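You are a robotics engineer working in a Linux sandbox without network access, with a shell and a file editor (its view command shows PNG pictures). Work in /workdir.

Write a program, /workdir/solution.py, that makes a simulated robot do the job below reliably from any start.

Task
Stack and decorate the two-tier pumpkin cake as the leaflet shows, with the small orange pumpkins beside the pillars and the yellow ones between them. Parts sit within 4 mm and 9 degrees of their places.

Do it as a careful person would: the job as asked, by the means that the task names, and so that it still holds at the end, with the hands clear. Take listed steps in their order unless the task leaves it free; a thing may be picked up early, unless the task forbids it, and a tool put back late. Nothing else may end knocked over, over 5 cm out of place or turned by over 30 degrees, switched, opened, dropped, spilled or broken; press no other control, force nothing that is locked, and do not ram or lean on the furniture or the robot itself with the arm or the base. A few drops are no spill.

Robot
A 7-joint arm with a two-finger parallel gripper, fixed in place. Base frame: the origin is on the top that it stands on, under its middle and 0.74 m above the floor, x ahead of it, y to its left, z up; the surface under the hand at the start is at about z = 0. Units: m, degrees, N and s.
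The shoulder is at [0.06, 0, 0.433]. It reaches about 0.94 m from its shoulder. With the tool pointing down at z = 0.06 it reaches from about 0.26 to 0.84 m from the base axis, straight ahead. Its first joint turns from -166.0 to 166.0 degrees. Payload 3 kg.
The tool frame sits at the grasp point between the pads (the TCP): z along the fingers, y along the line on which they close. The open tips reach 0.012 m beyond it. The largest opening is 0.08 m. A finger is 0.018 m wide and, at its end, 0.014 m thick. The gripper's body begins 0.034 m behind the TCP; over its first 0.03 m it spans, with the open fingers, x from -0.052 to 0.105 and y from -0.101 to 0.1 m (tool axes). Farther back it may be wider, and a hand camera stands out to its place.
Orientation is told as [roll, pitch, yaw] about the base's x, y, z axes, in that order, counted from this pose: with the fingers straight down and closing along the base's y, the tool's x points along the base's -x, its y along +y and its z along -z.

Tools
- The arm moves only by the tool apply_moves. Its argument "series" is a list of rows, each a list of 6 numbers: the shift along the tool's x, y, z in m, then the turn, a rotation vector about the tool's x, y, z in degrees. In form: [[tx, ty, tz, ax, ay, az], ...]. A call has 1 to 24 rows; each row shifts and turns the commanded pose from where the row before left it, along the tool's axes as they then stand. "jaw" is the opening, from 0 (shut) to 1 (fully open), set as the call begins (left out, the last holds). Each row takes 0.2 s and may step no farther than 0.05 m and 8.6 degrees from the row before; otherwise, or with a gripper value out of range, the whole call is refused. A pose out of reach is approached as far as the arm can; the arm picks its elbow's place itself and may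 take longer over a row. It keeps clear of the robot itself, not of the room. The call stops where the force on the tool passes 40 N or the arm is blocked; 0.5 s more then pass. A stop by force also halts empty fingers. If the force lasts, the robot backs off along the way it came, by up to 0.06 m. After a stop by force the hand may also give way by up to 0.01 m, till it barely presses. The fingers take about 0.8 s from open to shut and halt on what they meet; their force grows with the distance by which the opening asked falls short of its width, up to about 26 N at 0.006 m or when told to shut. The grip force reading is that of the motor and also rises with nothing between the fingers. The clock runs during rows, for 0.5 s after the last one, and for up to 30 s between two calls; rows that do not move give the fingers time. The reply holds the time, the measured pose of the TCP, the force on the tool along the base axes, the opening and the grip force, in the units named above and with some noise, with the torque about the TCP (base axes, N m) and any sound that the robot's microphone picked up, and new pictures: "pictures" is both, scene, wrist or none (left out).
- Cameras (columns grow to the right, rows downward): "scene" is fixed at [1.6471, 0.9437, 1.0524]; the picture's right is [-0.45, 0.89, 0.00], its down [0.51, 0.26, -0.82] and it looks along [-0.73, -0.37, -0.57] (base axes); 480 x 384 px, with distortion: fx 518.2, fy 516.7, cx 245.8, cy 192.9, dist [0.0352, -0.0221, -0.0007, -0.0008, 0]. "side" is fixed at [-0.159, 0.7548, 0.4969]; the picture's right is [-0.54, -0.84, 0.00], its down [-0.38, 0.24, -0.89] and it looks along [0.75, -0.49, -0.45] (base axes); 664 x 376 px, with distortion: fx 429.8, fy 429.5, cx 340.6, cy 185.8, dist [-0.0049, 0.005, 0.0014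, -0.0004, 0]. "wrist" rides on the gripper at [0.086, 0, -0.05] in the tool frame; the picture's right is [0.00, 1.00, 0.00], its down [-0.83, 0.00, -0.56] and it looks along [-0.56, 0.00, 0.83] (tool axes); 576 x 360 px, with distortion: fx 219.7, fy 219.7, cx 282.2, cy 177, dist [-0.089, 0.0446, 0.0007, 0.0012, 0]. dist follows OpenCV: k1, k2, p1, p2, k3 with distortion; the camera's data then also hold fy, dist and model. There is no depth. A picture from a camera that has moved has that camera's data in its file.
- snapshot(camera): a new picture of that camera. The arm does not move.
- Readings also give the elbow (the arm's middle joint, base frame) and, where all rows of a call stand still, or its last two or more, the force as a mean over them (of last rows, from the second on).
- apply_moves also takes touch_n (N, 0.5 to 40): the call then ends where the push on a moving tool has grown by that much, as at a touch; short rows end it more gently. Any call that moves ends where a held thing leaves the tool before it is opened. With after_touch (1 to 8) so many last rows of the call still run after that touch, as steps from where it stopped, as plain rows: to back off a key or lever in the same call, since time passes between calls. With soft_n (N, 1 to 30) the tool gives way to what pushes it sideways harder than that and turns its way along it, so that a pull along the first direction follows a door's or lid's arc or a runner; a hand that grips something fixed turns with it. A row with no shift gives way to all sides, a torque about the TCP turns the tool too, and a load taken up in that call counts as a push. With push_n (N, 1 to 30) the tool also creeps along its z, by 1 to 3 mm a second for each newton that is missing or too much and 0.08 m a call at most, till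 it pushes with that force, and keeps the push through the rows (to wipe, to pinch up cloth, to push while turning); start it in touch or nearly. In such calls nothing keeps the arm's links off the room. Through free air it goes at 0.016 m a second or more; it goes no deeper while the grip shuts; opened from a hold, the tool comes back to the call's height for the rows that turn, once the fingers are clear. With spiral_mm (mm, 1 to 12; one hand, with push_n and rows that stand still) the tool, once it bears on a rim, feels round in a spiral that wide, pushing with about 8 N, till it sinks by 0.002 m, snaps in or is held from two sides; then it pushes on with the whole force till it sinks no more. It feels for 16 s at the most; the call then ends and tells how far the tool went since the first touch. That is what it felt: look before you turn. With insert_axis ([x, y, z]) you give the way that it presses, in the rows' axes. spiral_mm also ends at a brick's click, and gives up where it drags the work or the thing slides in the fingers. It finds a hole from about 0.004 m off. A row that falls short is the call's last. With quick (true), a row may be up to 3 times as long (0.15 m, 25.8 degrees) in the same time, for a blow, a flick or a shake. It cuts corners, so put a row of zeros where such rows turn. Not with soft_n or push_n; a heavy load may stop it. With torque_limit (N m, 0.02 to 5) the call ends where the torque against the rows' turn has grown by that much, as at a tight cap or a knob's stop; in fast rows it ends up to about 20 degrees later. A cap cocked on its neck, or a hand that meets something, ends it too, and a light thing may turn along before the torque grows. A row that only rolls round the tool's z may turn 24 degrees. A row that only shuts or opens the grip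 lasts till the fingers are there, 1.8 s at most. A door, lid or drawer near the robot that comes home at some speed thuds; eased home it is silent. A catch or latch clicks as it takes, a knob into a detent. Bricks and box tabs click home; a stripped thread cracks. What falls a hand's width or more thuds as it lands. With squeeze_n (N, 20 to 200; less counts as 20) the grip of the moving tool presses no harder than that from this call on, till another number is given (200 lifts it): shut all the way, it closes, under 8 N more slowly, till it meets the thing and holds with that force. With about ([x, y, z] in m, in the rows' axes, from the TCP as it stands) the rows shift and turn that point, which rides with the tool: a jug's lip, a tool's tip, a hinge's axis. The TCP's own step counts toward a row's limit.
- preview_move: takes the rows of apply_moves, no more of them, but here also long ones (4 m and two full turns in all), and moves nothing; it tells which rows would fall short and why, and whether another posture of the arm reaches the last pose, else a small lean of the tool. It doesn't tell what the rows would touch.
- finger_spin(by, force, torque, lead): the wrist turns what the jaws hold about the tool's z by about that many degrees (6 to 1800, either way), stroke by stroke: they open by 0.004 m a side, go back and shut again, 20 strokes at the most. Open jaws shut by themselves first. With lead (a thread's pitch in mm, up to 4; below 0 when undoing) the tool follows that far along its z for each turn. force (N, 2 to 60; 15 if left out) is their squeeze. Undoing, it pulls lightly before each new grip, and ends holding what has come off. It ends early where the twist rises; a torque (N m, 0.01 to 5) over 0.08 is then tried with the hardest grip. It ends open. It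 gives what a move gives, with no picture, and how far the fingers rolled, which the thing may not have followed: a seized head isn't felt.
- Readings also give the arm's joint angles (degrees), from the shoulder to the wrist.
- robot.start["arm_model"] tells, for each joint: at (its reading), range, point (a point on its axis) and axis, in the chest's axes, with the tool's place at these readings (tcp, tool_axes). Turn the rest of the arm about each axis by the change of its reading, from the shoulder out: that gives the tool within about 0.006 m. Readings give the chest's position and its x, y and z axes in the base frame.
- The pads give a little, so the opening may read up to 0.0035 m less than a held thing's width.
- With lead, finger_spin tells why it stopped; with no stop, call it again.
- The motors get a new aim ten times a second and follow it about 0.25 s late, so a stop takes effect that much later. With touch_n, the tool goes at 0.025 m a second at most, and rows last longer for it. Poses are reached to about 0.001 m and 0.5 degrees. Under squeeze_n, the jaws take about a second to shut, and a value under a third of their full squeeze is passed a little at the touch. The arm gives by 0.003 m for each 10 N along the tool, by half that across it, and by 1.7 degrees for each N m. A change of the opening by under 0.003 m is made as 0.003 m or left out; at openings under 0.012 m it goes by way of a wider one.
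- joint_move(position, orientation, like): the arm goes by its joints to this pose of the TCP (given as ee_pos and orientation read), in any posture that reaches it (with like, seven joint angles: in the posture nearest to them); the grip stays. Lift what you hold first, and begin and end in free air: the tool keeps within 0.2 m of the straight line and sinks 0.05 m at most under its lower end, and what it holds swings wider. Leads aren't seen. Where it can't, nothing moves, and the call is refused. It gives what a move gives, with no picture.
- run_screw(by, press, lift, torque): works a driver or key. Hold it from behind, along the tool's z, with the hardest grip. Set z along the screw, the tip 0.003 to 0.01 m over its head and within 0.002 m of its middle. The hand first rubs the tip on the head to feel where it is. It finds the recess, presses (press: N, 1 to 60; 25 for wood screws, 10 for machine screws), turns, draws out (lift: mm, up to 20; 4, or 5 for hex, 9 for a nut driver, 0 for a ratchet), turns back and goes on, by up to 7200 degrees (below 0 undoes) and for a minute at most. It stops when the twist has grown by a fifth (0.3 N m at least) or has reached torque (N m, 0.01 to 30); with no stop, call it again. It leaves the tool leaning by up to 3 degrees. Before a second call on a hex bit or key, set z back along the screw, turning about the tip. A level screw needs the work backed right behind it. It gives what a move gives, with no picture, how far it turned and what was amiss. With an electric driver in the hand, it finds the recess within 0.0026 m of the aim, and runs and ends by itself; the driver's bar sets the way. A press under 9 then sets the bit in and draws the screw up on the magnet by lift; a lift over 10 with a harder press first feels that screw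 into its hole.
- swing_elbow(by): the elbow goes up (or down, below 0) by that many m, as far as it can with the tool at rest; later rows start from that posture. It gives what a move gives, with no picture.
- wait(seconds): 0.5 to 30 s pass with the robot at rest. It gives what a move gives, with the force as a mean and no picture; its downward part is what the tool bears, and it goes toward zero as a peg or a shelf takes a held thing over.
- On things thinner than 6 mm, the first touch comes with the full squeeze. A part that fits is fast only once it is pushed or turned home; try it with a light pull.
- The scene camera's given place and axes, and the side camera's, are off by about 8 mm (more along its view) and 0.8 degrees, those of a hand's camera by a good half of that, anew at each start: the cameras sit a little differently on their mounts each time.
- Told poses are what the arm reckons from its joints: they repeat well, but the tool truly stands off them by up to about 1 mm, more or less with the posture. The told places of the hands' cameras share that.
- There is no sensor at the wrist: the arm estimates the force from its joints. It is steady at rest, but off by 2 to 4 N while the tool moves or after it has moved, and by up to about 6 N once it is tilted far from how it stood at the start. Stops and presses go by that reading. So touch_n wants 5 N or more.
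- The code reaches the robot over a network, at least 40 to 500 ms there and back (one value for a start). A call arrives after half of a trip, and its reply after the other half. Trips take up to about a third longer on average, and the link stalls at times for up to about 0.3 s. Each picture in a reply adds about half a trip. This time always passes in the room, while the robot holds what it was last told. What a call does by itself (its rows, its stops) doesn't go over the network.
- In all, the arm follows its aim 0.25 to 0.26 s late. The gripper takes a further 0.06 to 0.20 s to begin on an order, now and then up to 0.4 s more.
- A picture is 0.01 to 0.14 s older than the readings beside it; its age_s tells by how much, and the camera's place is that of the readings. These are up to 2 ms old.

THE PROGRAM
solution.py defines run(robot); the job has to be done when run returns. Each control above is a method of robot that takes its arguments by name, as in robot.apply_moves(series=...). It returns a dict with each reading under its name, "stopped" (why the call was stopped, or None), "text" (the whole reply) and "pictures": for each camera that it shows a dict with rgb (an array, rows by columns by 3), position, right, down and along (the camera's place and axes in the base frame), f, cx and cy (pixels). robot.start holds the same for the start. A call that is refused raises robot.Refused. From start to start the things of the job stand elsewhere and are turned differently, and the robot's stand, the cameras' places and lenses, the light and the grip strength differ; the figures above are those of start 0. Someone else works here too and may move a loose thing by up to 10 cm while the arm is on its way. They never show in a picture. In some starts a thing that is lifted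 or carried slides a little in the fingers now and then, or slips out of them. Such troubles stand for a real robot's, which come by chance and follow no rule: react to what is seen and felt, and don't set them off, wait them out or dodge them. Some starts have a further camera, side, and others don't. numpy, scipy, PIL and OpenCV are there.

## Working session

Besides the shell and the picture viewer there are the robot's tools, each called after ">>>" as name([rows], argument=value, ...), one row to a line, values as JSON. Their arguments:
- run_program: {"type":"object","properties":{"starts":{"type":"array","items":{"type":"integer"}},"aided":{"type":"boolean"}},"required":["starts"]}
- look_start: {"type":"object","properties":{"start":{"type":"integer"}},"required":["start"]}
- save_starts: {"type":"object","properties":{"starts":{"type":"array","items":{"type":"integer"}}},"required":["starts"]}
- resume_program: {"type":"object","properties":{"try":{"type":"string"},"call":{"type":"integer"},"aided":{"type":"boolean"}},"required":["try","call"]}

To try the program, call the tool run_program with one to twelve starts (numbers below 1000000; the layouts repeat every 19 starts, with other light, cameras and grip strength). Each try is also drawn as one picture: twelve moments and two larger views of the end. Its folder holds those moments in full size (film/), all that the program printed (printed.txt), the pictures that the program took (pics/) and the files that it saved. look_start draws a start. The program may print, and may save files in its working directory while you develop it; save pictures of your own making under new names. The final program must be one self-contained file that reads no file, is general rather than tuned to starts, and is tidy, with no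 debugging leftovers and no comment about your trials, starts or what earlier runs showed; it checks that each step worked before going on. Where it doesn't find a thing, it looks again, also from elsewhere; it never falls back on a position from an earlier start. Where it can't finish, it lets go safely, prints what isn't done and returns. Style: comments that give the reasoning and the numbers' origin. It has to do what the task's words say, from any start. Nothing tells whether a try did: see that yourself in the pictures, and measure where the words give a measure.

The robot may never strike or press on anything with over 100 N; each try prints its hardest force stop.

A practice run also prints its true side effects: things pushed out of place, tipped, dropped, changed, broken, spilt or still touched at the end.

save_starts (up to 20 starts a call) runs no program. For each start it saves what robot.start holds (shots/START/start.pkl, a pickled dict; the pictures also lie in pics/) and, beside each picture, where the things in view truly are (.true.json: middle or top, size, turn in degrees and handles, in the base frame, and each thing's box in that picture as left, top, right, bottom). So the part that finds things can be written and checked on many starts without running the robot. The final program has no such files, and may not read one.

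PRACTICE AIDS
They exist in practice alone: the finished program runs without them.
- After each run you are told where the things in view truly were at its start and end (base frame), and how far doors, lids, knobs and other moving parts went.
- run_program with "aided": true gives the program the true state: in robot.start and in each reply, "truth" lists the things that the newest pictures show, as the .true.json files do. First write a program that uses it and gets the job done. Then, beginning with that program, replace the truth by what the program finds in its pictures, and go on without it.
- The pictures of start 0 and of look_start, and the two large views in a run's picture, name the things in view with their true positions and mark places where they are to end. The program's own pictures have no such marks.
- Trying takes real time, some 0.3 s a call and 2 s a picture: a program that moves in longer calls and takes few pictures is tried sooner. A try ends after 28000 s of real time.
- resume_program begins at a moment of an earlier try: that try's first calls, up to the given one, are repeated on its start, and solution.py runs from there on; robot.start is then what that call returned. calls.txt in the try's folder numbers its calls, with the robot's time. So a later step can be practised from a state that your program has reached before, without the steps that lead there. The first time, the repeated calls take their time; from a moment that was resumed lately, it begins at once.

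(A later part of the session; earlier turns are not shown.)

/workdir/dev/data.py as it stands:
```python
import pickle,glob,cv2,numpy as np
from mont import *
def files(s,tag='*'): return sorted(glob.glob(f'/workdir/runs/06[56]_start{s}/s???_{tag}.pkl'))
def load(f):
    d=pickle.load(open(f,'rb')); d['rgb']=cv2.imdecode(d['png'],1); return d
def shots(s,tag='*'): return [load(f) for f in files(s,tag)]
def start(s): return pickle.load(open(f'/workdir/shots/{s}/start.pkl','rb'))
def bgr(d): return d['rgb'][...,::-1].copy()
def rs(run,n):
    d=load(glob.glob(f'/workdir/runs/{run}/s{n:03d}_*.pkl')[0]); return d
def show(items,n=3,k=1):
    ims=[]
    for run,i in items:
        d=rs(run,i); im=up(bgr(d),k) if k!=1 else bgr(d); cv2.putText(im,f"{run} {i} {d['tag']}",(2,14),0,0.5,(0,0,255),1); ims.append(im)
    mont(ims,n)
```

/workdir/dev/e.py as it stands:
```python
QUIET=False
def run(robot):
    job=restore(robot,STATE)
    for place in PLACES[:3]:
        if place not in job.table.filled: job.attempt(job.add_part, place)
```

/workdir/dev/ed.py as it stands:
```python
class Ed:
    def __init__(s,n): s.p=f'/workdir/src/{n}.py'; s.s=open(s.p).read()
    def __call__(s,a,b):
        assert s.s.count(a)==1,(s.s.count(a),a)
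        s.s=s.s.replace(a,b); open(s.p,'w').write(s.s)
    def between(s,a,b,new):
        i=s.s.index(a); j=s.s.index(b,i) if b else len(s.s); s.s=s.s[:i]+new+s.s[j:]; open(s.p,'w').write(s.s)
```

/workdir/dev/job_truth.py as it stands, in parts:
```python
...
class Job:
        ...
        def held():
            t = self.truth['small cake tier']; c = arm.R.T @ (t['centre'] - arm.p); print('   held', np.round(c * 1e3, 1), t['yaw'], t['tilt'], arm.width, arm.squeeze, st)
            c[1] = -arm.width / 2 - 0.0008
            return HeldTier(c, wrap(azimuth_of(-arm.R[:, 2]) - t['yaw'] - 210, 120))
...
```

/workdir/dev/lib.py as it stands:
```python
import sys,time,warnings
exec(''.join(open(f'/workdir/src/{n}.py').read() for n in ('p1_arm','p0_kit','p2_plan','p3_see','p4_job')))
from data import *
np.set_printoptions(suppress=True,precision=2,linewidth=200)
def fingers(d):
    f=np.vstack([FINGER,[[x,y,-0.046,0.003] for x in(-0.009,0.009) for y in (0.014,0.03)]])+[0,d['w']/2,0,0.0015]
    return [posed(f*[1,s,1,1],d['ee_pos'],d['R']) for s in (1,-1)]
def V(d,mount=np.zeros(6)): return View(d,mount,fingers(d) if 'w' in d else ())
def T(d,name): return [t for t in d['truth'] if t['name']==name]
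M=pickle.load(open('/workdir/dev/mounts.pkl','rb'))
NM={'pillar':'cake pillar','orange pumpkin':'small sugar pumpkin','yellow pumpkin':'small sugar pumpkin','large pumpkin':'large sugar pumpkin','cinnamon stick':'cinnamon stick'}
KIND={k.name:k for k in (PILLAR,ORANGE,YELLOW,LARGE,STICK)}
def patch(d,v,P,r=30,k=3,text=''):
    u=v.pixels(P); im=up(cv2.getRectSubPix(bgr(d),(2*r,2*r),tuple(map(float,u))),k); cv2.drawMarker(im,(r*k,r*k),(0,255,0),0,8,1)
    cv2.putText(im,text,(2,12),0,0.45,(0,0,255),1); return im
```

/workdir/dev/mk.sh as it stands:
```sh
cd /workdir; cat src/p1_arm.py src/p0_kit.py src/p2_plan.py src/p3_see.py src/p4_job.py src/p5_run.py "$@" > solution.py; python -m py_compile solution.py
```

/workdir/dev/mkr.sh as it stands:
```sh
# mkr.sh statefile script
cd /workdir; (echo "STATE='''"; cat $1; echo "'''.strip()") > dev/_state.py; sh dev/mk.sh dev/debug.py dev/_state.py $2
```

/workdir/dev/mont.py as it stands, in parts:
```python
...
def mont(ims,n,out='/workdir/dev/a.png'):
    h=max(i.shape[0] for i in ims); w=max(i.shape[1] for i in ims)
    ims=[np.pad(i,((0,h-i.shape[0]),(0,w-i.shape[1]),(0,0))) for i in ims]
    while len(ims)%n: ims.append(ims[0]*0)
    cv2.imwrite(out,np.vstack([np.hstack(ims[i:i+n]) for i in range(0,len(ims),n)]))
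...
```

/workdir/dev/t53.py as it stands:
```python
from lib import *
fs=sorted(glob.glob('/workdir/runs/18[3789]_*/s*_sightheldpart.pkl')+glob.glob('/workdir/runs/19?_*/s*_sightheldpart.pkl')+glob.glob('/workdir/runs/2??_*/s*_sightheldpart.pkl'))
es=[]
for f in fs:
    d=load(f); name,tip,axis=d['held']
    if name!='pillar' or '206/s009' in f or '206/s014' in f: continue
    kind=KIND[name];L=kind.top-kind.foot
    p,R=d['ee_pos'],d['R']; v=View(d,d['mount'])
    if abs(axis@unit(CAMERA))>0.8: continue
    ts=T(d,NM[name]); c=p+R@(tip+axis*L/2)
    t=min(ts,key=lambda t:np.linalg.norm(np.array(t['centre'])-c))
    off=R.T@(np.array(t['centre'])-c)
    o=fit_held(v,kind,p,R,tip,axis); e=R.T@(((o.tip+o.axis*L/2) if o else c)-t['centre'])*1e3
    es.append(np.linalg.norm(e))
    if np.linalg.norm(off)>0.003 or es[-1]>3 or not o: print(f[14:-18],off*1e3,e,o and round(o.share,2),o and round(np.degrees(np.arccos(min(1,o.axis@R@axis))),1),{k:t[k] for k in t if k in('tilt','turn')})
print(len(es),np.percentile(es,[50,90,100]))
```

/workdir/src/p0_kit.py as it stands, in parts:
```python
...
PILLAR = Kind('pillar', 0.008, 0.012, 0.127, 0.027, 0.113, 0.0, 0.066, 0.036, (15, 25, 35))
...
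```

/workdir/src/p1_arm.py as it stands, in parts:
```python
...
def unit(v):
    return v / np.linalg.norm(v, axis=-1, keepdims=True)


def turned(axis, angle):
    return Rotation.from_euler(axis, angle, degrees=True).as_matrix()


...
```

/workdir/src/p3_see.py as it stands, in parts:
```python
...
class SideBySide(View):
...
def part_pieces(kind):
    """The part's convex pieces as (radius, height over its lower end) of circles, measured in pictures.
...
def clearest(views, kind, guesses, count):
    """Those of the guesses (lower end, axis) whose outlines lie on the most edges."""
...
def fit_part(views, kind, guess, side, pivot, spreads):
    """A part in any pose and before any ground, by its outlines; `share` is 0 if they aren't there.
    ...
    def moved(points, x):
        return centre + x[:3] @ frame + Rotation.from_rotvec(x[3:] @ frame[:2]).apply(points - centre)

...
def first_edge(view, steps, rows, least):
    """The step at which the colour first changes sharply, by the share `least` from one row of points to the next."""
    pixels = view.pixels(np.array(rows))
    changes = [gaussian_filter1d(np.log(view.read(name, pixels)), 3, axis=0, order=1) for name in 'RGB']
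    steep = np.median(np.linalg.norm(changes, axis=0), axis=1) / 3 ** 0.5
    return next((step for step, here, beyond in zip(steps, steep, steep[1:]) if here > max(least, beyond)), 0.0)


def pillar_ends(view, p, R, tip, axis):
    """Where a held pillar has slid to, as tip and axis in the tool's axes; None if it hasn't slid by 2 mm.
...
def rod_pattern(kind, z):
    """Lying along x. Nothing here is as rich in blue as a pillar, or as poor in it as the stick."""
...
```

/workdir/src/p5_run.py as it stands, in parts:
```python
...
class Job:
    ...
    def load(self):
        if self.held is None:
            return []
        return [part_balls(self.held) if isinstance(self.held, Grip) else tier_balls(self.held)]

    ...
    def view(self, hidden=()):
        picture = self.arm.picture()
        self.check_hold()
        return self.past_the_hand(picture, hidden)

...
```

>>> resume_program(try="198_start223", call=82, aided=true)

```text
start 223: the program ran to its end; ended at 165 s after 30 calls; force stops 0; side effects: none; picture: runs/199_start223/film.png
truly, at the start (base frame, m): cake pillar middle [0.699, 0.346, 0.07], turned -156.0 degrees; cake pillar middle [0.758, 0.373, 0.07], turned -156.0 degrees; cake pillar middle [0.817, 0.4, 0.07], turned -156.0 degrees; small sugar pumpkin middle [0.231, 0.382, 0.036], turned -179.0 degrees; small sugar pumpkin middle [0.166, 0.38, 0.036], turned -179.0 degrees; small sugar pumpkin middle [0.167, 0.315, 0.036], turned -179.0 degrees; small sugar pumpkin middle [0.232, 0.317, 0.036], turned -179.0 degrees; small sugar pumpkin middle [0.101, 0.379, 0.036], turned -179.0 degrees; small sugar pumpkin middle [0.102, 0.314, 0.036], turned -179.0 degrees; small cake tier middle [0.82, 0.237,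 0.073], turned -156.0 degrees; large sugar pumpkin middle [0.208, 0.221, 0.041], turned -179.0 degrees; cinnamon stick middle [0.123, 0.22, 0.032], turned -179.0 degrees; decoration board middle [0.168, 0.27, 0.017], turned -179.0 degrees
truly, at the end (base frame, m): cake pillar middle [0.465, 0.211, 0.07], turned -66.0 degrees; cake pillar middle [0.503, 0.278, 0.07], turned -101.0 degrees; cake pillar middle [0.426, 0.278, 0.07], turned -116.0 degrees; small sugar pumpkin middle [0.231, 0.382, 0.036], turned -179.0 degrees; small sugar pumpkin middle [0.166, 0.38, 0.036], turned -179.0 degrees; small sugar pumpkin middle [0.167, 0.315, 0.036], turned -179.0 degrees; small sugar pumpkin middle [0.232, 0.317, 0.036], turned -179.0 degrees; small sugar pumpkin middle [0.101, 0.379, 0.036], turned -179.0 degrees; small sugar pumpkin middle [0.102, 0.314, 0.036], turned -179.0 degrees; small cake tier middle [0.82, 0.237, 0.073], turned -156.0 degrees; large sugar pumpkin middle [0.208, 0.221, 0.041], turned -179.0 degrees; cinnamon stick middle [0.123, 0.22, 0.032], turned -179.0 degrees; large cake tier middle [0.465, 0.255, 0.039], turned 180.0 degrees; cake leaflet middle [0.456, -0.033, 0.133], turned 177.0 degrees; decoration board middle [0.168, 0.27, 0.017], turned -179.0 degrees; tier board middle [0.806, 0.269, 0.026], turned -156.0 degrees
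```

```bash
cd /workdir; sh dev/mkr.sh runs/198_start232/state085_set_in.txt dev/e.py
```

```text
(no output)
```

>>> resume_program(try="198_start232", call=85, aided=true)

```text
start 232: the program ran to its end; ended at 164 s after 27 calls; force stops 0; side effects: none; picture: runs/200_start232/film.png
truly, at the start (base frame, m): cake pillar middle [0.699, 0.398, 0.07], turned 180.0 degrees; cake pillar middle [0.764, 0.398, 0.07], turned 180.0 degrees; cake pillar middle [0.829, 0.397, 0.07], turned 180.0 degrees; small sugar pumpkin middle [0.262, 0.381, 0.036], turned 177.0 degrees; small sugar pumpkin middle [0.197, 0.384, 0.036], turned 177.0 degrees; small sugar pumpkin middle [0.194, 0.319, 0.036], turned 177.0 degrees; small sugar pumpkin middle [0.259, 0.316, 0.036], turned 177.0 degrees; small sugar pumpkin middle [0.132, 0.387, 0.036], turned 177.0 degrees; small sugar pumpkin middle [0.129, 0.322, 0.036], turned 177.0 degrees; small cake tier middle [0.763, 0.248, 0.073], turned 180.0 degrees; large sugar pumpkin middle [0.23, 0.223, 0.041], turned 177.0 degrees; cinnamon stick middle [0.145, 0.227, 0.032], turned 177.0 degrees; decoration board middle [0.192, 0.274, 0.017], turned 177.0 degrees; large cake tier middle [0.465, 0.255, 0.039], turned -180.0 degrees
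truly, at the end (base frame, m): cake pillar middle [0.465, 0.209, 0.07], turned -146.0 degrees; cake pillar middle [0.504, 0.277, 0.07], turned -110.0 degrees; cake pillar middle [0.426, 0.277, 0.07], turned -113.0 degrees; small sugar pumpkin middle [0.262, 0.381, 0.036], turned 177.0 degrees; small sugar pumpkin middle [0.197, 0.384, 0.036], turned 177.0 degrees; small sugar pumpkin middle [0.194, 0.319, 0.036], turned 177.0 degrees; small sugar pumpkin middle [0.259, 0.316, 0.036], turned 177.0 degrees; small sugar pumpkin middle [0.132, 0.387, 0.036], turned 177.0 degrees; small sugar pumpkin middle [0.129, 0.322, 0.036], turned 177.0 degrees; small cake tier middle [0.763, 0.248, 0.073], turned 180.0 degrees; large sugar pumpkin middle [0.23, 0.223, 0.041], turned 177.0 degrees; cinnamon stick middle [0.145, 0.227, 0.032], turned 177.0 degrees; large cake tier middle [0.465, 0.255, 0.039], turned 180.0 degrees; decoration board middle [0.192, 0.274, 0.017], turned 177.0 degrees; cake leaflet middle [0.504, -0.032, 0.133], turned 176.0 degrees; tier board middle [0.763, 0.283, 0.026], turned 180.0 degrees
```

```bash
cd /workdir; cat runs/199_*/log.txt runs/200_*/log.txt | cut -c1-200
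```

```text
  141 c10 come_over (array([-2.8,  0.8,  2.2]), 2) slid [13.9 -1.1 20.5] [0. 0. 0.]
  158 c26    STOP apply_moves stopped in row 10: the force on the tool changed by as much as was ask [1.7, 3.0, 2.0]
  165 c30 set_in [-0.9  0.9] [0.012, 0.127] 0
  143 c10 come_over (array([-0.6,  1.4, -0.9]), 0) slid [ 7.8 -0.7 17.1] [0. 0. 0.]
  164 c27 set_in [-0.7  0.5] [0.012, 0.127] 0
```

```bash
cd /workdir; echo "QUIET=False" > dev/e.py; sh dev/mk.sh dev/debug.py dev/e.py
```

```text
(no output)
```

>>> run_program(starts=[226,227,228,229,230,231,233,234], aided=true)

```text
start 226: the program ran to its end; ended at 619 s after 464 calls; force stops 0; side effects: none; picture: runs/201_start226/film.png
truly, at the start (base frame, m): cake pillar middle [0.708, 0.326, 0.07], turned -165.0 degrees; cake pillar middle [0.771, 0.343, 0.07], turned -165.0 degrees; cake pillar middle [0.833, 0.36, 0.07], turned -165.0 degrees; small sugar pumpkin middle [0.266, 0.336, 0.036], turned 179.0 degrees; small sugar pumpkin middle [0.201, 0.338, 0.036], turned 179.0 degrees; small sugar pumpkin middle [0.2, 0.273, 0.036], turned 179.0 degrees; small sugar pumpkin middle [0.265, 0.271, 0.036], turned 179.0 degrees; small sugar pumpkin middle [0.136, 0.339, 0.036], turned 179.0 degrees; small sugar pumpkin middle [0.135, 0.274, 0.036], turned 179.0 degrees; small cake tier middle [0.81, 0.198, 0.073], turned -165.0 degrees; large sugar pumpkin middle [0.238, 0.177, 0.041], turned 179.0 degrees; cinnamon stick middle [0.153, 0.179, 0.032], turned 179.0 degrees; cake leaflet middle [0.417, -0.075, 0.133], turned -175.0 degrees; large cake tier middle [0.465, 0.205, 0.039], turned -180.0 degrees
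truly, at the end (base frame, m): cake pillar middle [0.465, 0.16, 0.07], turned -54.0 degrees; cake pillar middle [0.504, 0.227, 0.07], turned -112.0 degrees; cake pillar middle [0.426, 0.227, 0.07], turned -119.0 degrees; small sugar pumpkin middle [0.465, 0.124, 0.08], turned 43.0 degrees; small sugar pumpkin middle [0.535, 0.164, 0.08], turned 56.0 degrees; small sugar pumpkin middle [0.395, 0.246, 0.08], turned -97.0 degrees; small sugar pumpkin middle [0.465, 0.286, 0.08], turned -121.0 degrees; small sugar pumpkin middle [0.536, 0.245, 0.08], turned 109.0 degrees; small sugar pumpkin middle [0.396, 0.165, 0.08], turned 164.0 degrees; small cake tier middle [0.465, 0.205, 0.148], turned -60.0 degrees; large sugar pumpkin middle [0.464, 0.205, 0.188], turned 104.0 degrees; cinnamon stick middle [0.464, 0.205, 0.221], turned 138.0 degrees; large cake tier middle [0.465, 0.205, 0.039], turned -180.0 degrees; cake leaflet middle [0.417, -0.075, 0.133], turned -175.0 degrees; decoration board middle [0.199, 0.228, 0.017], turned 179.0 degrees; tier board middle [0.801, 0.232, 0.026], turned -165.0 degrees

start 227: the program ran to its end; ended at 725 s after 454 calls; force stops 0; side effects: none; picture: runs/201_start227/film.png
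truly, at the start (base frame, m): cake pillar middle [0.692, 0.386, 0.07], turned -179.0 degrees; cake pillar middle [0.757, 0.387, 0.07], turned -179.0 degrees; cake pillar middle [0.822, 0.388, 0.07], turned -179.0 degrees; small sugar pumpkin middle [0.262, 0.393, 0.036], turned 175.0 degrees; small sugar pumpkin middle [0.197, 0.399, 0.036], turned 175.0 degrees; small sugar pumpkin middle [0.191, 0.334, 0.036], turned 175.0 degrees; small sugar pumpkin middle [0.256, 0.328, 0.036], turned 175.0 degrees; small sugar pumpkin middle [0.132, 0.405, 0.036], turned 175.0 degrees; small sugar pumpkin middle [0.126, 0.34, 0.036], turned 175.0 degrees; small cake tier middle [0.759, 0.237, 0.073], turned -179.0 degrees; large sugar pumpkin middle [0.222, 0.236, 0.041], turned 175.0 degrees; cinnamon stick middle [0.137, 0.244, 0.032], turned 175.0 degrees; cake leaflet middle [0.488, -0.028, 0.133], turned 179.0 degrees; large cake tier middle [0.465, 0.255, 0.039], turned -180.0 degrees; tier board middle [0.758, 0.272, 0.026], turned -179.0 degrees; decoration board middle [0.187, 0.289, 0.017], turned 175.0 degrees
truly, at the end (base frame, m): cake pillar middle [0.426, 0.277, 0.07], turned -84.0 degrees; cake pillar middle [0.465, 0.209, 0.07], turned -111.0 degrees; cake pillar middle [0.504, 0.277, 0.07], turned -136.0 degrees; small sugar pumpkin middle [0.395, 0.296, 0.08], turned 175.0 degrees; small sugar pumpkin middle [0.395, 0.215, 0.08], turned 145.0 degrees; small sugar pumpkin middle [0.535, 0.296, 0.08], turned 155.0 degrees; small sugar pumpkin middle [0.535, 0.215, 0.08], turned 126.0 degrees; small sugar pumpkin middle [0.464, 0.174, 0.08], turned 10.0 degrees; small sugar pumpkin middle [0.465, 0.336, 0.08], turned -141.0 degrees; small cake tier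 middle [0.465, 0.255, 0.148], turned -60.0 degrees; large sugar pumpkin middle [0.465, 0.256, 0.188], turned 99.0 degrees; cinnamon stick middle [0.465, 0.255, 0.221], turned 129.0 degrees; large cake tier middle [0.465, 0.255, 0.039], turned 180.0 degrees; cake leaflet middle [0.488, -0.028, 0.133], turned 179.0 degrees; tier board middle [0.76, 0.273, 0.026], turned -179.0 degrees; decoration board middle [0.187, 0.289, 0.017], turned 175.0 degrees

start 228: the program ran to its end; ended at 649 s after 456 calls; force stops 0; side effects: none; picture: runs/201_start228/film.png
truly, at the start (base frame, m): cake pillar middle [0.684, 0.355, 0.07], turned -177.0 degrees; cake pillar middle [0.749, 0.358, 0.07], turned -177.0 degrees; cake pillar middle [0.814, 0.362, 0.07], turned -177.0 degrees; small sugar pumpkin middle [0.262, 0.37, 0.036], turned -178.0 degrees; small sugar pumpkin middle [0.198, 0.368, 0.036], turned -178.0 degrees; small sugar pumpkin middle [0.2, 0.303, 0.036], turned -178.0 degrees; small sugar pumpkin middle [0.265, 0.305, 0.036], turned -178.0 degrees; small sugar pumpkin middle [0.133, 0.365, 0.036], turned -178.0 degrees; small sugar pumpkin middle [0.135, 0.3, 0.036], turned -178.0 degrees; small cake tier middle [0.757, 0.209, 0.073], turned -177.0 degrees; large sugar pumpkin middle [0.244, 0.21, 0.041], turned -178.0 degrees; cinnamon stick middle [0.159, 0.206, 0.032], turned -178.0 degrees; decoration board middle [0.202, 0.258, 0.017], turned -178.0 degrees; large cake tier middle [0.465, 0.255, 0.039], turned -180.0 degrees
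truly, at the end (base frame, m): cake pillar middle [0.426, 0.278, 0.07], turned -92.0 degrees; cake pillar middle [0.465, 0.21, 0.07], turned -119.0 degrees; cake pillar middle [0.504, 0.278, 0.07], turned -112.0 degrees; small sugar pumpkin middle [0.395, 0.296, 0.08], turned -148.0 degrees; small sugar pumpkin middle [0.395, 0.214, 0.08], turned 153.0 degrees; small sugar pumpkin middle [0.535, 0.296, 0.08], turned 147.0 degrees; small sugar pumpkin middle [0.535, 0.215, 0.08], turned 153.0 degrees; small sugar pumpkin middle [0.465, 0.173, 0.08], turned 32.0 degrees; small sugar pumpkin middle [0.465, 0.336, 0.08], turned -147.0 degrees; small cake tier middle [0.464, 0.256, 0.148], turned -60.0 degrees; large sugar pumpkin middle [0.465, 0.256, 0.188], turned 118.0 degrees; cinnamon stick middle [0.465, 0.257, 0.221], turned 143.0 degrees; large cake tier middle [0.465, 0.255, 0.039], turned 180.0 degrees; cake leaflet middle [0.465, -0.025, 0.133], turned 180.0 degrees; tier board middle [0.756, 0.244, 0.026], turned -177.0 degrees; decoration board middle [0.202, 0.258, 0.017], turned -178.0 degrees

start 229: the program ran to its end; ended at 599 s after 446 calls; force stops 0; side effects: none; picture: runs/201_start229/film.png
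truly, at the start (base frame, m): cake pillar middle [0.724, -0.263, 0.07], turned 140.0 degrees; cake pillar middle [0.773, -0.305, 0.07], turned 140.0 degrees; cake pillar middle [0.823, -0.348, 0.07], turned 140.0 degrees; small sugar pumpkin middle [0.424, 0.072, 0.036], turned 138.0 degrees; small sugar pumpkin middle [0.376, 0.116, 0.036], turned 138.0 degrees; small sugar pumpkin middle [0.332, 0.068, 0.036], turned 138.0 degrees; small sugar pumpkin middle [0.38, 0.024, 0.036], turned 138.0 degrees; small sugar pumpkin middle [0.328, 0.16, 0.036], turned 138.0 degrees; small sugar pumpkin middle [0.284, 0.112, 0.036], turned 138.0 degrees; small cake tier middle [0.676, -0.42, 0.073], turned 140.0 degrees; large sugar pumpkin middle [0.297, -0.029, 0.041], turned 138.0 degrees; cinnamon stick middle [0.235, 0.028, 0.032], turned 138.0 degrees; large cake tier middle [0.474, -0.184, 0.039], turned 135.0 degrees; decoration board middle [0.302, 0.035, 0.017], turned 138.0 degrees; cake leaflet middle [0.275, -0.379, 0.133], turned 134.0 degrees
truly, at the end (base frame, m): cake pillar middle [0.462, -0.14, 0.07], turned -95.0 degrees; cake pillar middle [0.442, -0.216, 0.07], turned -169.0 degrees; cake pillar middle [0.518, -0.196, 0.07], turned -150.0 degrees; small sugar pumpkin middle [0.453, -0.106, 0.08], turned 173.0 degrees; small sugar pumpkin middle [0.396, -0.162, 0.08], turned 93.0 degrees; small sugar pumpkin middle [0.551, -0.204, 0.08], turned -172.0 degrees; small sugar pumpkin middle [0.495, -0.262, 0.08], turned 142.0 degrees; small sugar pumpkin middle [0.417, -0.241, 0.08], turned -92.0 degrees; small sugar pumpkin middle [0.531, -0.126, 0.08], turned 153.0 degrees; small cake tier middle [0.474, -0.183, 0.148], turned -105.0 degrees; large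 sugar pumpkin middle [0.473, -0.184, 0.188], turned 178.0 degrees; cinnamon stick middle [0.473, -0.183, 0.221], turned 172.0 degrees; large cake tier middle [0.474, -0.184, 0.039], turned 135.0 degrees; cake leaflet middle [0.275, -0.379, 0.133], turned 134.0 degrees; decoration board middle [0.301, 0.035, 0.017], turned 138.0 degrees; tier board middle [0.698, -0.393, 0.026], turned 140.0 degrees

start 230: the program ran to its end; ended at 621 s after 468 calls; force stops 0; side effects: none; picture: runs/201_start230/film.png
truly, at the start (base frame, m): cake pillar middle [0.682, 0.393, 0.07], turned 175.0 degrees; cake pillar middle [0.747, 0.386, 0.07], turned 175.0 degrees; cake pillar middle [0.812, 0.38, 0.07], turned 175.0 degrees; small sugar pumpkin middle [0.234, 0.394, 0.036], turned -177.0 degrees; small sugar pumpkin middle [0.169, 0.39, 0.036], turned -177.0 degrees; small sugar pumpkin middle [0.173, 0.325, 0.036], turned -177.0 degrees; small sugar pumpkin middle [0.238, 0.329, 0.036], turned -177.0 degrees; small sugar pumpkin middle [0.104, 0.386, 0.036], turned -177.0 degrees; small sugar pumpkin middle [0.108, 0.322, 0.036], turned -177.0 degrees; small cake tier middle [0.733, 0.237, 0.073], turned 175.0 degrees; large sugar pumpkin middle [0.218, 0.233, 0.041], turned -177.0 degrees; cinnamon stick middle [0.134, 0.228, 0.032], turned -177.0 degrees; large cake tier middle [0.465, 0.255, 0.039], turned -180.0 degrees; cake leaflet middle [0.403, -0.033, 0.133], turned 173.0 degrees; decoration board middle [0.176, 0.28, 0.017], turned -177.0 degrees
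truly, at the end (base frame, m): cake pillar middle [0.466, 0.21, 0.07], turned -95.0 degrees; cake pillar middle [0.504, 0.278, 0.07], turned -140.0 degrees; cake pillar middle [0.426, 0.277, 0.07], turned -64.0 degrees; small sugar pumpkin middle [0.465, 0.174, 0.08], turned -12.0 degrees; small sugar pumpkin middle [0.535, 0.214, 0.08], turned 78.0 degrees; small sugar pumpkin middle [0.395, 0.296, 0.08], turned 168.0 degrees; small sugar pumpkin middle [0.465, 0.336, 0.08], turned -156.0 degrees; small sugar pumpkin middle [0.535, 0.295, 0.08], turned 143.0 degrees; small sugar pumpkin middle [0.394, 0.214, 0.08], turned 63.0 degrees; small cake tier middle [0.464, 0.255, 0.148], turned -60.0 degrees; large sugar pumpkin middle [0.464, 0.255, 0.188], turned 103.0 degrees; cinnamon stick middle [0.463, 0.255, 0.221], turned -172.0 degrees; large cake tier middle [0.465, 0.255, 0.039], turned 180.0 degrees; cake leaflet middle [0.403, -0.033, 0.133], turned 173.0 degrees; tier board middle [0.736, 0.272, 0.026], turned 175.0 degrees; decoration board middle [0.176, 0.28, 0.017], turned -177.0 degrees

start 231: the program ran to its end; ended at 666 s after 460 calls; force stops 0; side effects: none; picture: runs/201_start231/film.png
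truly, at the start (base frame, m): cake pillar middle [0.659, 0.374, 0.07], turned -175.0 degrees; cake pillar middle [0.724, 0.38, 0.07], turned -175.0 degrees; cake pillar middle [0.789, 0.385, 0.07], turned -175.0 degrees; small sugar pumpkin middle [0.244, 0.382, 0.036], turned -170.0 degrees; small sugar pumpkin middle [0.18, 0.371, 0.036], turned -170.0 degrees; small sugar pumpkin middle [0.191, 0.307, 0.036], turned -170.0 degrees; small sugar pumpkin middle [0.255, 0.318, 0.036], turned -170.0 degrees; small sugar pumpkin middle [0.116, 0.36, 0.036], turned -170.0 degrees; small sugar pumpkin middle [0.127, 0.296, 0.036], turned -170.0 degrees; small cake tier middle [0.736, 0.23, 0.073], turned -175.0 degrees; large sugar pumpkin middle [0.247, 0.22, 0.041], turned -170.0 degrees; cinnamon stick middle [0.164, 0.206, 0.032], turned -170.0 degrees; cake leaflet middle [0.487, -0.025, 0.133], turned -176.0 degrees; large cake tier middle [0.465, 0.255, 0.039], turned -180.0 degrees
truly, at the end (base frame, m): cake pillar middle [0.465, 0.209, 0.07], turned -55.0 degrees; cake pillar middle [0.504, 0.278, 0.07], turned -139.0 degrees; cake pillar middle [0.426, 0.278, 0.07], turned -85.0 degrees; small sugar pumpkin middle [0.464, 0.174, 0.08], turned 25.0 degrees; small sugar pumpkin middle [0.536, 0.215, 0.08], turned 100.0 degrees; small sugar pumpkin middle [0.395, 0.295, 0.08], turned 176.0 degrees; small sugar pumpkin middle [0.465, 0.336, 0.08], turned -149.0 degrees; small sugar pumpkin middle [0.535, 0.296, 0.08], turned -179.0 degrees; small sugar pumpkin middle [0.395, 0.215, 0.08], turned 160.0 degrees; small cake tier middle [0.464, 0.255, 0.148], turned -60.0 degrees; large sugar pumpkin middle [0.464, 0.256, 0.188], turned 125.0 degrees; cinnamon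 stick middle [0.464, 0.256, 0.221], turned 144.0 degrees; large cake tier middle [0.465, 0.255, 0.039], turned 180.0 degrees; cake leaflet middle [0.487, -0.025, 0.133], turned -176.0 degrees; tier board middle [0.734, 0.265, 0.026], turned -175.0 degrees; decoration board middle [0.199, 0.262, 0.017], turned -170.0 degrees

start 233: the program ran to its end; ended at 821 s after 519 calls; force stops 0; side effects: none; picture: runs/201_start233/film.png
truly, at the start (base frame, m): cake pillar middle [0.706, 0.359, 0.07], turned -179.0 degrees; cake pillar middle [0.771, 0.36, 0.07], turned -179.0 degrees; cake pillar middle [0.836, 0.362, 0.07], turned -179.0 degrees; small sugar pumpkin middle [0.221, 0.42, 0.036], turned -168.0 degrees; small sugar pumpkin middle [0.157, 0.407, 0.036], turned -168.0 degrees; small sugar pumpkin middle [0.17, 0.343, 0.036], turned -168.0 degrees; small sugar pumpkin middle [0.234, 0.356, 0.036], turned -168.0 degrees; small sugar pumpkin middle [0.093, 0.394, 0.036], turned -168.0 degrees; small sugar pumpkin middle [0.106, 0.33, 0.036], turned -168.0 degrees; small cake tier middle [0.775, 0.211, 0.073], turned -179.0 degrees; large sugar pumpkin middle [0.228, 0.258, 0.041], turned -168.0 degrees; cinnamon stick middle [0.145, 0.241, 0.032], turned -168.0 degrees; decoration board middle [0.179, 0.299, 0.017], turned -168.0 degrees; large cake tier middle [0.465, 0.255, 0.039], turned -180.0 degrees
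truly, at the end (base frame, m): cake pillar middle [0.504, 0.277, 0.069], turned -141.0 degrees; cake pillar middle [0.426, 0.278, 0.069], turned -161.0 degrees; cake pillar middle [0.465, 0.21, 0.069], turned -122.0 degrees; small sugar pumpkin middle [0.534, 0.296, 0.078], turned 107.0 degrees; small sugar pumpkin middle [0.395, 0.215, 0.078], turned 162.0 degrees; small sugar pumpkin middle [0.465, 0.174, 0.078], turned -19.0 degrees; small sugar pumpkin middle [0.465, 0.336, 0.078], turned -160.0 degrees; small sugar pumpkin middle [0.395, 0.296, 0.078], turned -153.0 degrees; small sugar pumpkin middle [0.535, 0.214, 0.078], turned 177.0 degrees; small cake tier middle [0.464, 0.255, 0.148], turned -60.0 degrees; large sugar pumpkin middle [0.464, 0.255, 0.188], turned -149.0 degrees; cinnamon stick middle [0.464, 0.255, 0.221], turned -144.0 degrees; large cake tier middle [0.465, 0.255, 0.038], turned -180.0 degrees; cake leaflet middle [0.494, -0.033, 0.133], turned 177.0 degrees; decoration board middle [0.179, 0.299, 0.017], turned -168.0 degrees; tier board middle [0.775, 0.246, 0.026], turned -179.0 degrees
TROUBLE set_in the pillar stuck in its hole

start 234: the program ran to its end; ended at 695 s after 452 calls; force stops 0; side effects: none; picture: runs/201_start234/film.png
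truly, at the start (base frame, m): cake pillar middle [0.676, 0.378, 0.07], turned -177.0 degrees; cake pillar middle [0.741, 0.381, 0.07], turned -177.0 degrees; cake pillar middle [0.805, 0.385, 0.07], turned -177.0 degrees; small sugar pumpkin middle [0.255, 0.394, 0.036], turned -174.0 degrees; small sugar pumpkin middle [0.19, 0.387, 0.036], turned -174.0 degrees; small sugar pumpkin middle [0.197, 0.322, 0.036], turned -174.0 degrees; small sugar pumpkin middle [0.262, 0.33, 0.036], turned -174.0 degrees; small sugar pumpkin middle [0.126, 0.38, 0.036], turned -174.0 degrees; small sugar pumpkin middle [0.133, 0.315, 0.036], turned -174.0 degrees; small cake tier middle [0.749, 0.232, 0.073], turned -177.0 degrees; large sugar pumpkin middle [0.248, 0.232, 0.041], turned -174.0 degrees; cinnamon stick middle [0.163, 0.223, 0.032], turned -174.0 degrees; cake leaflet middle [0.462, -0.028, 0.133], turned 179.0 degrees; large cake tier middle [0.465, 0.255, 0.039], turned -180.0 degrees
truly, at the end (base frame, m): cake pillar middle [0.465, 0.21, 0.07], turned -102.0 degrees; cake pillar middle [0.504, 0.277, 0.07], turned -129.0 degrees; cake pillar middle [0.426, 0.278, 0.07], turned -71.0 degrees; small sugar pumpkin middle [0.465, 0.174, 0.08], turned -8.0 degrees; small sugar pumpkin middle [0.535, 0.214, 0.08], turned 82.0 degrees; small sugar pumpkin middle [0.395, 0.296, 0.08], turned 172.0 degrees; small sugar pumpkin middle [0.465, 0.335, 0.08], turned -148.0 degrees; small sugar pumpkin middle [0.535, 0.296, 0.08], turned 146.0 degrees; small sugar pumpkin middle [0.395, 0.215, 0.08], turned 82.0 degrees; small cake tier middle [0.464, 0.256, 0.148], turned -60.0 degrees; large sugar pumpkin middle [0.464, 0.257, 0.188], turned 126.0 degrees; cinnamon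 stick middle [0.464, 0.257, 0.221], turned 120.0 degrees; large cake tier middle [0.465, 0.255, 0.039], turned -180.0 degrees; cake leaflet middle [0.462, -0.028, 0.133], turned 179.0 degrees; tier board middle [0.747, 0.267, 0.026], turned -177.0 degrees; decoration board middle [0.203, 0.278, 0.017], turned -174.0 degrees
```

```bash
cd /workdir; cut -c1-190 runs/201_start233/log.txt | sed 's/array(//g' | sed -n 4,26p; grep -h "MISS\|TIGHT" runs/201_*/log.txt | cut -c1-120 | head
```

```text
   42 c16 look_at_boards [] 11 True pics 8
   56 c24 pick pillar 0.0152 [  25.   59.    2.   63.   12.   67. -129.]
   65 c30 come_over ([-0.8,  0.1, -0. ]), 0) slid [ 1.1 -0.5 -0.3] [0. 0. 0.]
   87 c44 set_in [-0.7 -0.9] [0.012, 0.127] 0
  102 c52 pick pillar 0.0152 [ 24.  67.  -1.  50.  18.  62. -89.]
  122 c66 come_over ([ 0.4,  0.4, -0.1]), 5) slid [ 5.3  0.1 -1.9] [-5.3 -0.1  1.7]
  139 c79    STOP apply_moves stopped in row 3: the force on the tool changed by as much as was aske [1.0, -1.2, 2.7]
  142 c80 TROUBLE in set_in the pillar stuck in its hole pic 13
  144 c81 back_off 
  154 c88 overview [465.  255.8   0. ] [492.1  69.6   0. ] [94, 120]
  160 c93 locate_cake [465.4 255.2   0. ] 30.0
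  186 c112 look_at_boards [] 9 True pics 18
  201 c121 come_over ([-0. ,  1.1,  0.9]), 1) slid [ 0.  -0.9 -0.7] [0. 0. 0.]
  224 c137 set_in [-0.5  0.3] [0.012, 0.127] 0
  240 c145 pick pillar 0.0156 [ 24.  70.   1.  51.  13.  36. -30.]
  253 c155 come_over ([ 0.5,  0.2, -0.6]), 0) slid [ 1.4 -0.5 -0.4] [0. 0. 0.]
  277 c171 set_in [-0.4 -1.2] [0.012, 0.127] 0
  295 c180 pick orange pumpkin 0.0239 [ 69.  26.   1. 138. -33.  26. -35.]
  305 c188 come_over ([0.9, 0.2, 1.3]), 1) slid [-0.4  0.3 -1.2] [0. 0. 0.]
  328 c204 set_in [-0.6  0.3] [0.056, 0.1] 0
  342 c212 pick orange pumpkin 0.0239 [ 83.  22.   2. 145. -13.  28.  -8.]
  352 c220 come_over ([-0.3,  0.2,  0.9]), 0) slid [ 0.5 -0.6 -0.6] [0. 0. 0.]
  373 c234 set_in [-0.3  0.3] [0.056, 0.1] 0
  190 c136 enters MISS
  194 c139 enters MISS
```

```bash
cd /workdir; sed -n '/^66 /,/^81 /p' runs/201_start233/all.txt | cut -c1-125; grep "set_in\|CHANGE\|stack" runs/201_start233/log.txt | sed 's/array(//g'| cut -c1-100; cd dev; cat > t56.py <<'E'
from lib import *
for f in sorted(glob.glob('/workdir/runs/201_start233/s*.pkl')):
    d=load(f); t=T(d,'large cake tier')
    if t: print(f[-24:-4].split('/')[-1][:4],t[0]['foot_top_z'],end='; ')
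ims=[]
for n in (11,12,13,18):
    d=rs('201_start233',n); ims.append(up(bgr(d)[20:340,222:342],2)); print(d['tag'],d['held'])
mont(ims,4)
E
python t56.py
```

```text
66 apply 1  121.6 [0.428, 0.2779, 0.2172] [-0.3, -20.4, -150.0] [0.6, -0.8, 0.0] 0.0152 23.5  [32, 16, 5, 130, 2, 54, -175]
67 apply 2  123.2 [0.4308, 0.28, 0.1992] [-0.3, -20.3, -150.0] [0.4, -1.0, 0.5] 0.0152 23.7  [34, 19, 2, 129, 2, 52, -175]
68 apply 2  124.5 [0.4305, 0.2797, 0.1871] [-0.3, -20.4, -150.0] [0.6, -1.1, 0.5] 0.0152 24.3  [34, 20, 2, 129, 2, 51, -175]
69 apply 1  125.6 [0.4307, 0.2794, 0.1861] [-0.3, -20.4, -150.0] [0.7, -1.3, 0.6] 0.0152 24.0  [34, 20, 2, 129, 2, 51, -175]
70 apply 1  126.7 [0.4305, 0.2795, 0.187] [-0.3, -20.4, -150.0] [0.6, -1.6, 0.2] 0.0152 24.6  [34, 20, 2, 129, 2, 51, -175]
71 apply 4  128.3 [0.43, 0.2803, 0.1822] [-0.3, -20.4, -150.0] [0.1, -1.4, 1.1] 0.0152 23.4  [34, 21, 2, 129, 2, 50, -175]
72 apply 3  129.7 [0.4301, 0.2803, 0.1805] [-0.3, -20.4, -150.0] [0.2, -1.5, 0.6] 0.0152 23.4  [34, 21, 2, 129, 2, 50, -175]
73 apply 3  131.3 [0.4299, 0.2802, 0.179] [-0.3, -20.4, -150.0] [0.1, -1.3, 0.6] 0.0152 23.8  [34, 21, 2, 129, 2, 50, -175]
74 apply 3  132.7 [0.4299, 0.2803, 0.1781] [-0.3, -20.4, -150.0] [0.2, -1.2, 0.9] 0.0152 24.1  [34, 22, 2, 129, 2, 50, -175]
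75 apply 3  134.1 [0.43, 0.2803, 0.1766] [-0.3, -20.4, -150.0] [0.2, -1.2, 1.4] 0.0152 23.5  [34, 22, 3, 129, 2, 50, -175]
76 apply 3  135.7 [0.4302, 0.2802, 0.1756] [-0.4, -20.5, -150.0] [-0.1, -1.6, 2.8] 0.0152 23.8  [34, 22, 3, 129, 2, 50, -175]
77 apply 3  137.1 [0.4302, 0.2802, 0.1741] [-0.3, -20.4, -150.0] [-0.3, -1.0, 2.7] 0.0152 23.9  [34, 22, 3, 129, 2, 49, -175]
78 apply 3  138.6 [0.4302, 0.2803, 0.172] [-0.4, -20.5, -150.0] [-0.4, -1.0, 3.3] 0.0152 23.8  [34, 22, 3, 129, 2, 49, -175]
79 apply 11  139.9 [0.4312, 0.2808, 0.17] [-0.3, -20.2, -150.0] [1.0, -1.2, 2.7] 0.0152 24.2 stopped in row 3: the force on t
80 apply 4  141.5 [0.429, 0.2787, 0.1862] [0.0, -20.8, -150.1] [-1.1, -1.3, 0.0] 0.0152 24.4  [34, 20, 3, 129, 2, 51, -175]
81 apply 8  143.9 [0.4279, 0.2782, 0.2259] [-0.1, -21.1, -150.1] [0.5, -2.1, -0.1] 0.0152 24.4  [33, 15, 3, 129, 2, 56, -175]
   87 c44 set_in [-0.7 -0.9] [0.012, 0.127] 0
  142 c80 TROUBLE in set_in the pillar stuck in its hole pic 13
  224 c137 set_in [-0.5  0.3] [0.012, 0.127] 0
  277 c171 set_in [-0.4 -1.2] [0.012, 0.127] 0
  328 c204 set_in [-0.6  0.3] [0.056, 0.1] 0
  373 c234 set_in [-0.3  0.3] [0.056, 0.1] 0
  426 c271 set_in [-0.4 -0.2] [0.056, 0.1] 0
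  475 c303 set_in [-0.4 -0.2] [0.056, 0.1] 0
  522 c335 set_in [-0.3 -0.7] [0.056, 0.1] 0
  575 c372 set_in [-0.6 -0.7] [0.056, 0.1] 0
  719 c449 stack_tier [0.464, 0.255, 0.148] -60.0 0
  772 c485 set_in [-1.6  0.6] [0.161, 0.215] 0
  821 c519 set_in [-1.6 -0.4] [0.201, 0.241] 0
s000 [0.0, 0.078]; s001 [0.0, 0.078]; s002 [0.0, 0.078]; s003 [0.0, 0.078]; s004 [0.0, 0.078]; s005 [0.0, 0.078]; s006 [0.0, 0.078]; s007 [0.0, 0.078]; s008 [0.0, 0.078]; s009 [0.0, 0.078]; s010 [0.0, 0.078]; s011 [0.0, 0.078]; s012 [0.0, 0.078]; s013 [0.0, 0.078]; s014 [-0.001, 0.078]; s015 [-0.001, 0.078]; s016 [-0.001, 0.078]; s017 [-0.001, 0.078]; s018 [-0.001, 0.078]; s019 [-0.001, 0.078]; s020 [-0.001, 0.078]; s021 [-0.001, 0.078]; s022 [-0.001, 0.078]; s023 [-0.001, 0.078]; s024 [-0.001, 0.078]; s025 [-0.001, 0.078]; s026 [-0.001, 0.078]; s027 [-0.001, 0.078]; s028 [-0.001, 0.078]; s029 [-0.001, 0.078]; s030 [-0.001, 0.078]; s031 [-0.001, 0.078]; s032 [-0.001, 0.078]; s033 [-0.001, 0.078]; s034 [-0.001, 0.078]; s035 [-0.001, 0.078]; s036 [-0.001, 0.078]; s037 [-0.001, 0.078]; s038 [-0.001, 0.078]; s039 [-0.001, 0.078]; s040 [-0.001, 0.078]; s041 [-0.001, 0.078]; s042 [-0.001, 0.078]; s043 [-0.001, 0.078]; s044 [-0.001, 0.078]; s045 [-0.001, 0.078]; s046 [-0.001, 0.078]; s047 [-0.001, 0.078]; s048 [-0.001, 0.078]; s049 [-0.001, 0.078]; s050 [-0.001, 0.078]; s051 [-0.001, 0.078]; s052 [-0.001, 0.078]; s053 [-0.001, 0.078]; s054 [-0.001, 0.078]; s055 [-0.001, 0.078]; s056 [-0.001, 0.078]; s057 [-0.001, 0.078]; pick None
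sightheldpart ('pillar', array([0.03, 0.  , 0.1 ]), array([-0.26,  0.  , -0.97]))
sightheldpart ('pillar', array([0.03, 0.  , 0.09]), array([-0.35, -0.  , -0.94]))
sightheldpart ('pillar', array([0.03, 0.  , 0.1 ]), array([-0.35, -0.  , -0.94]))
```

View /workdir/dev/a.png

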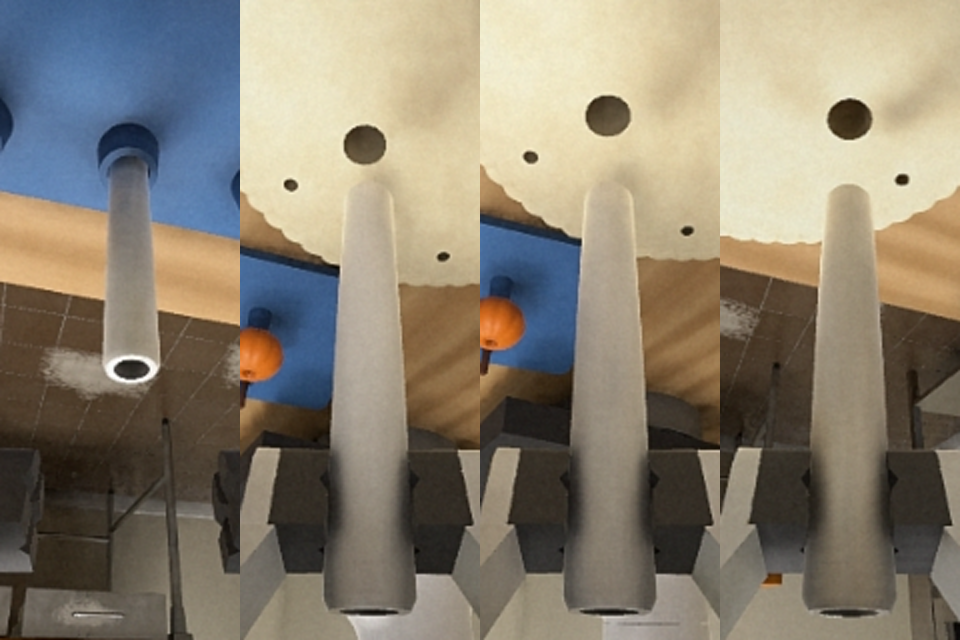

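```bash
cd /workdir/dev; cat > e1.py <<'E'
from ed import Ed
e=Ed('p3_see')
e.between('def pillar_ends(','def rod_pattern(','''def pillar_ends(view, p, R, tip, axis):
    """A held pillar's tip and axis (tool axes), given those with which it was taken.

    Its shaft is smooth, so the first edges across it are its ends: the top tells the slide, the tip
    the pitch. The limits are a third over what the shading alone comes to. The tip can be too faint
    against the icing, so an edge beyond it is only believed after a slide.
    """
    toward = unit(np.cross(np.cross(axis, (view.origin - p) @ R), axis))
    arc = np.array([np.cos(a) * toward + np.sin(a) * np.cross(axis, toward) for a in np.linspace(-0.45, 0.45, 5)])
    (tip_radius, _), _, (top_radius, length) = part_pieces(PILLAR)[0]
    slides, pitches = np.arange(0.032, -0.004, -0.0001), np.arange(-14, 14, 0.1)
    slide = first_edge(view, slides, [p + (tip + (length - s) * axis + top_radius * arc) @ R.T for s in slides], 0.011)
    slid = slide > 0.002
    tip = tip - slid * slide * axis
    pitch = first_edge(view, pitches, [p + (tip + tip_radius * arc) @ (R @ turned('y', a)).T for a in pitches], 0.004)
    turn = turned('y', pitch if slid or pitch < 2 else 0.0)
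    return turn @ tip, turn @ axis


def fit_held(view, kind, p, R, tip, axis):
    """A part in the hand at (p, R), which took it with that tip and axis (tool axes); None if it isn't made out.

    Slid and pitched along the line of sight it looks much the same, so a change has to earn its
    place: by a tenth more of the outline for each 15 mm that the tip would have moved.
    """
    def refined(tip, axis):
        return fit_part([view], kind, (tip, axis), R[:, 1], (p - tip) @ axis, [0.001, 0.0007, 0.002, 0.01, 0.04])

    if kind is PILLAR:
        tip, axis = pillar_ends(view, p, R, tip, axis)
        return refined(p + R @ tip, R @ axis)
    slides = np.arange(-0.002, kind.top - kind.grip + 0.012, 0.001)
    pitches = np.degrees(0.003 / (kind.top - kind.foot)) * np.arange(-4, 5)
    guesses = [(p + R @ turned('y', pitch) @ (tip - slide * axis), R @ turned('y', pitch) @ axis)
               for slide, pitch in itertools.product(slides, pitches)]
    fits = [refined(*guess) for guess in [(p + R @ tip, R @ axis)] + clearest([view], kind, guesses, 3)]
    best = max(fits, key=lambda fit: fit.share - np.linalg.norm(fit.tip - p - R @ tip) / 0.15)
    return best if best.share > 0.6 else None


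''')
e("return fit_part([view], kind, (tip, axis), R[:, 1], (p - tip) @ axis, [0.001, 0.0007, 0.002, 0.01, 0.04])","return fit_part([view], kind, guess, R[:, 1], -tip @ axis, [0.001, 0.0007, 0.002, 0.01, 0.04])")
e("def refined(tip, axis):","def refined(guess):")
e("""        tip, axis = pillar_ends(view, p, R, tip, axis)
        return refined(p + R @ tip, R @ axis)""","""        end, direction = pillar_ends(view, p, R, tip, axis)
        return refined((p + R @ end, R @ direction))""")
e("fits = [refined(*guess) for guess in [(p + R @ tip, R @ axis)] + clearest([view], kind, guesses, 3)]","fits = map(refined, [(p + R @ tip, R @ axis)] + clearest([view], kind, guesses, 3))")
e=Ed('p5_run')
e("""            axis = next((known for known in (self.held.axis, axis) if known @ seen > np.cos(np.radians(4))), seen)
            self.held = self.held._replace(tip=arm.R.T @ (fit.tip - arm.p), axis=axis)""","""            known = max(self.held.axis, axis, key=seen.dot)
            axis = known if known @ seen > np.cos(np.radians(4)) else seen
            self.held = self.held._replace(tip=arm.R.T @ (fit.tip - arm.p), axis=axis)""")
E
python e1.py; sed -i "s/    if np.linalg.norm(off)>0.003 or es\[-1\]>3 or not o:/    ang=np.degrees(np.arccos(min(1,o.axis@R@axis))); A.append(ang)\n    if es[-1]>3 or ang>2.5:/; s/^es=\[\]/es=[];A=[]/" t53.py; echo "print(np.percentile(A,[50,90]))" >> t53.py; python t53.py
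```

```text
188_start201/s011 [ 2.35  0.42 -0.42] [-2.65 -0.97  1.1 ] 0.85 2.2 {'tilt': 0}
189_start201/s011 [ 1.81  0.46 -1.  ] [-2.93 -1.1   1.55] 0.74 2.2 {'tilt': 0}
198_start223/s008 [1.1  0.12 0.22] [-1.82 -0.31  0.32] 0.66 2.7 {'tilt': 0}
198_start223/s014 [11.35  0.21 21.74] [ 0.94 -0.94 -1.44] 0.6 2.6 {'tilt': 3}
198_start223/s021 [ 1.16  0.95 27.02] [ 2.78 -0.68 -2.79] 0.76 4.9 {'tilt': 3}
198_start232/s016 [ 0.91  0.32 13.15] [0.36 0.18 0.56] 0.62 6.2 {'tilt': 6}
198_start232/s023 [-1.65  0.58 12.94] [-0.25  0.    2.07] 0.65 7.3 {'tilt': 8}
201_start233/s013 [-2.53  0.21  0.89] [ 3.55 -0.31  0.43] 0.66 0.4 {'tilt': 5}
201_start233/s018 [-0.49  0.41  0.55] [-2.26 -1.19  0.48] 0.68 3.1 {'tilt': 6}
145 [1.27 2.3  3.99]
[0.93 1.77]
```

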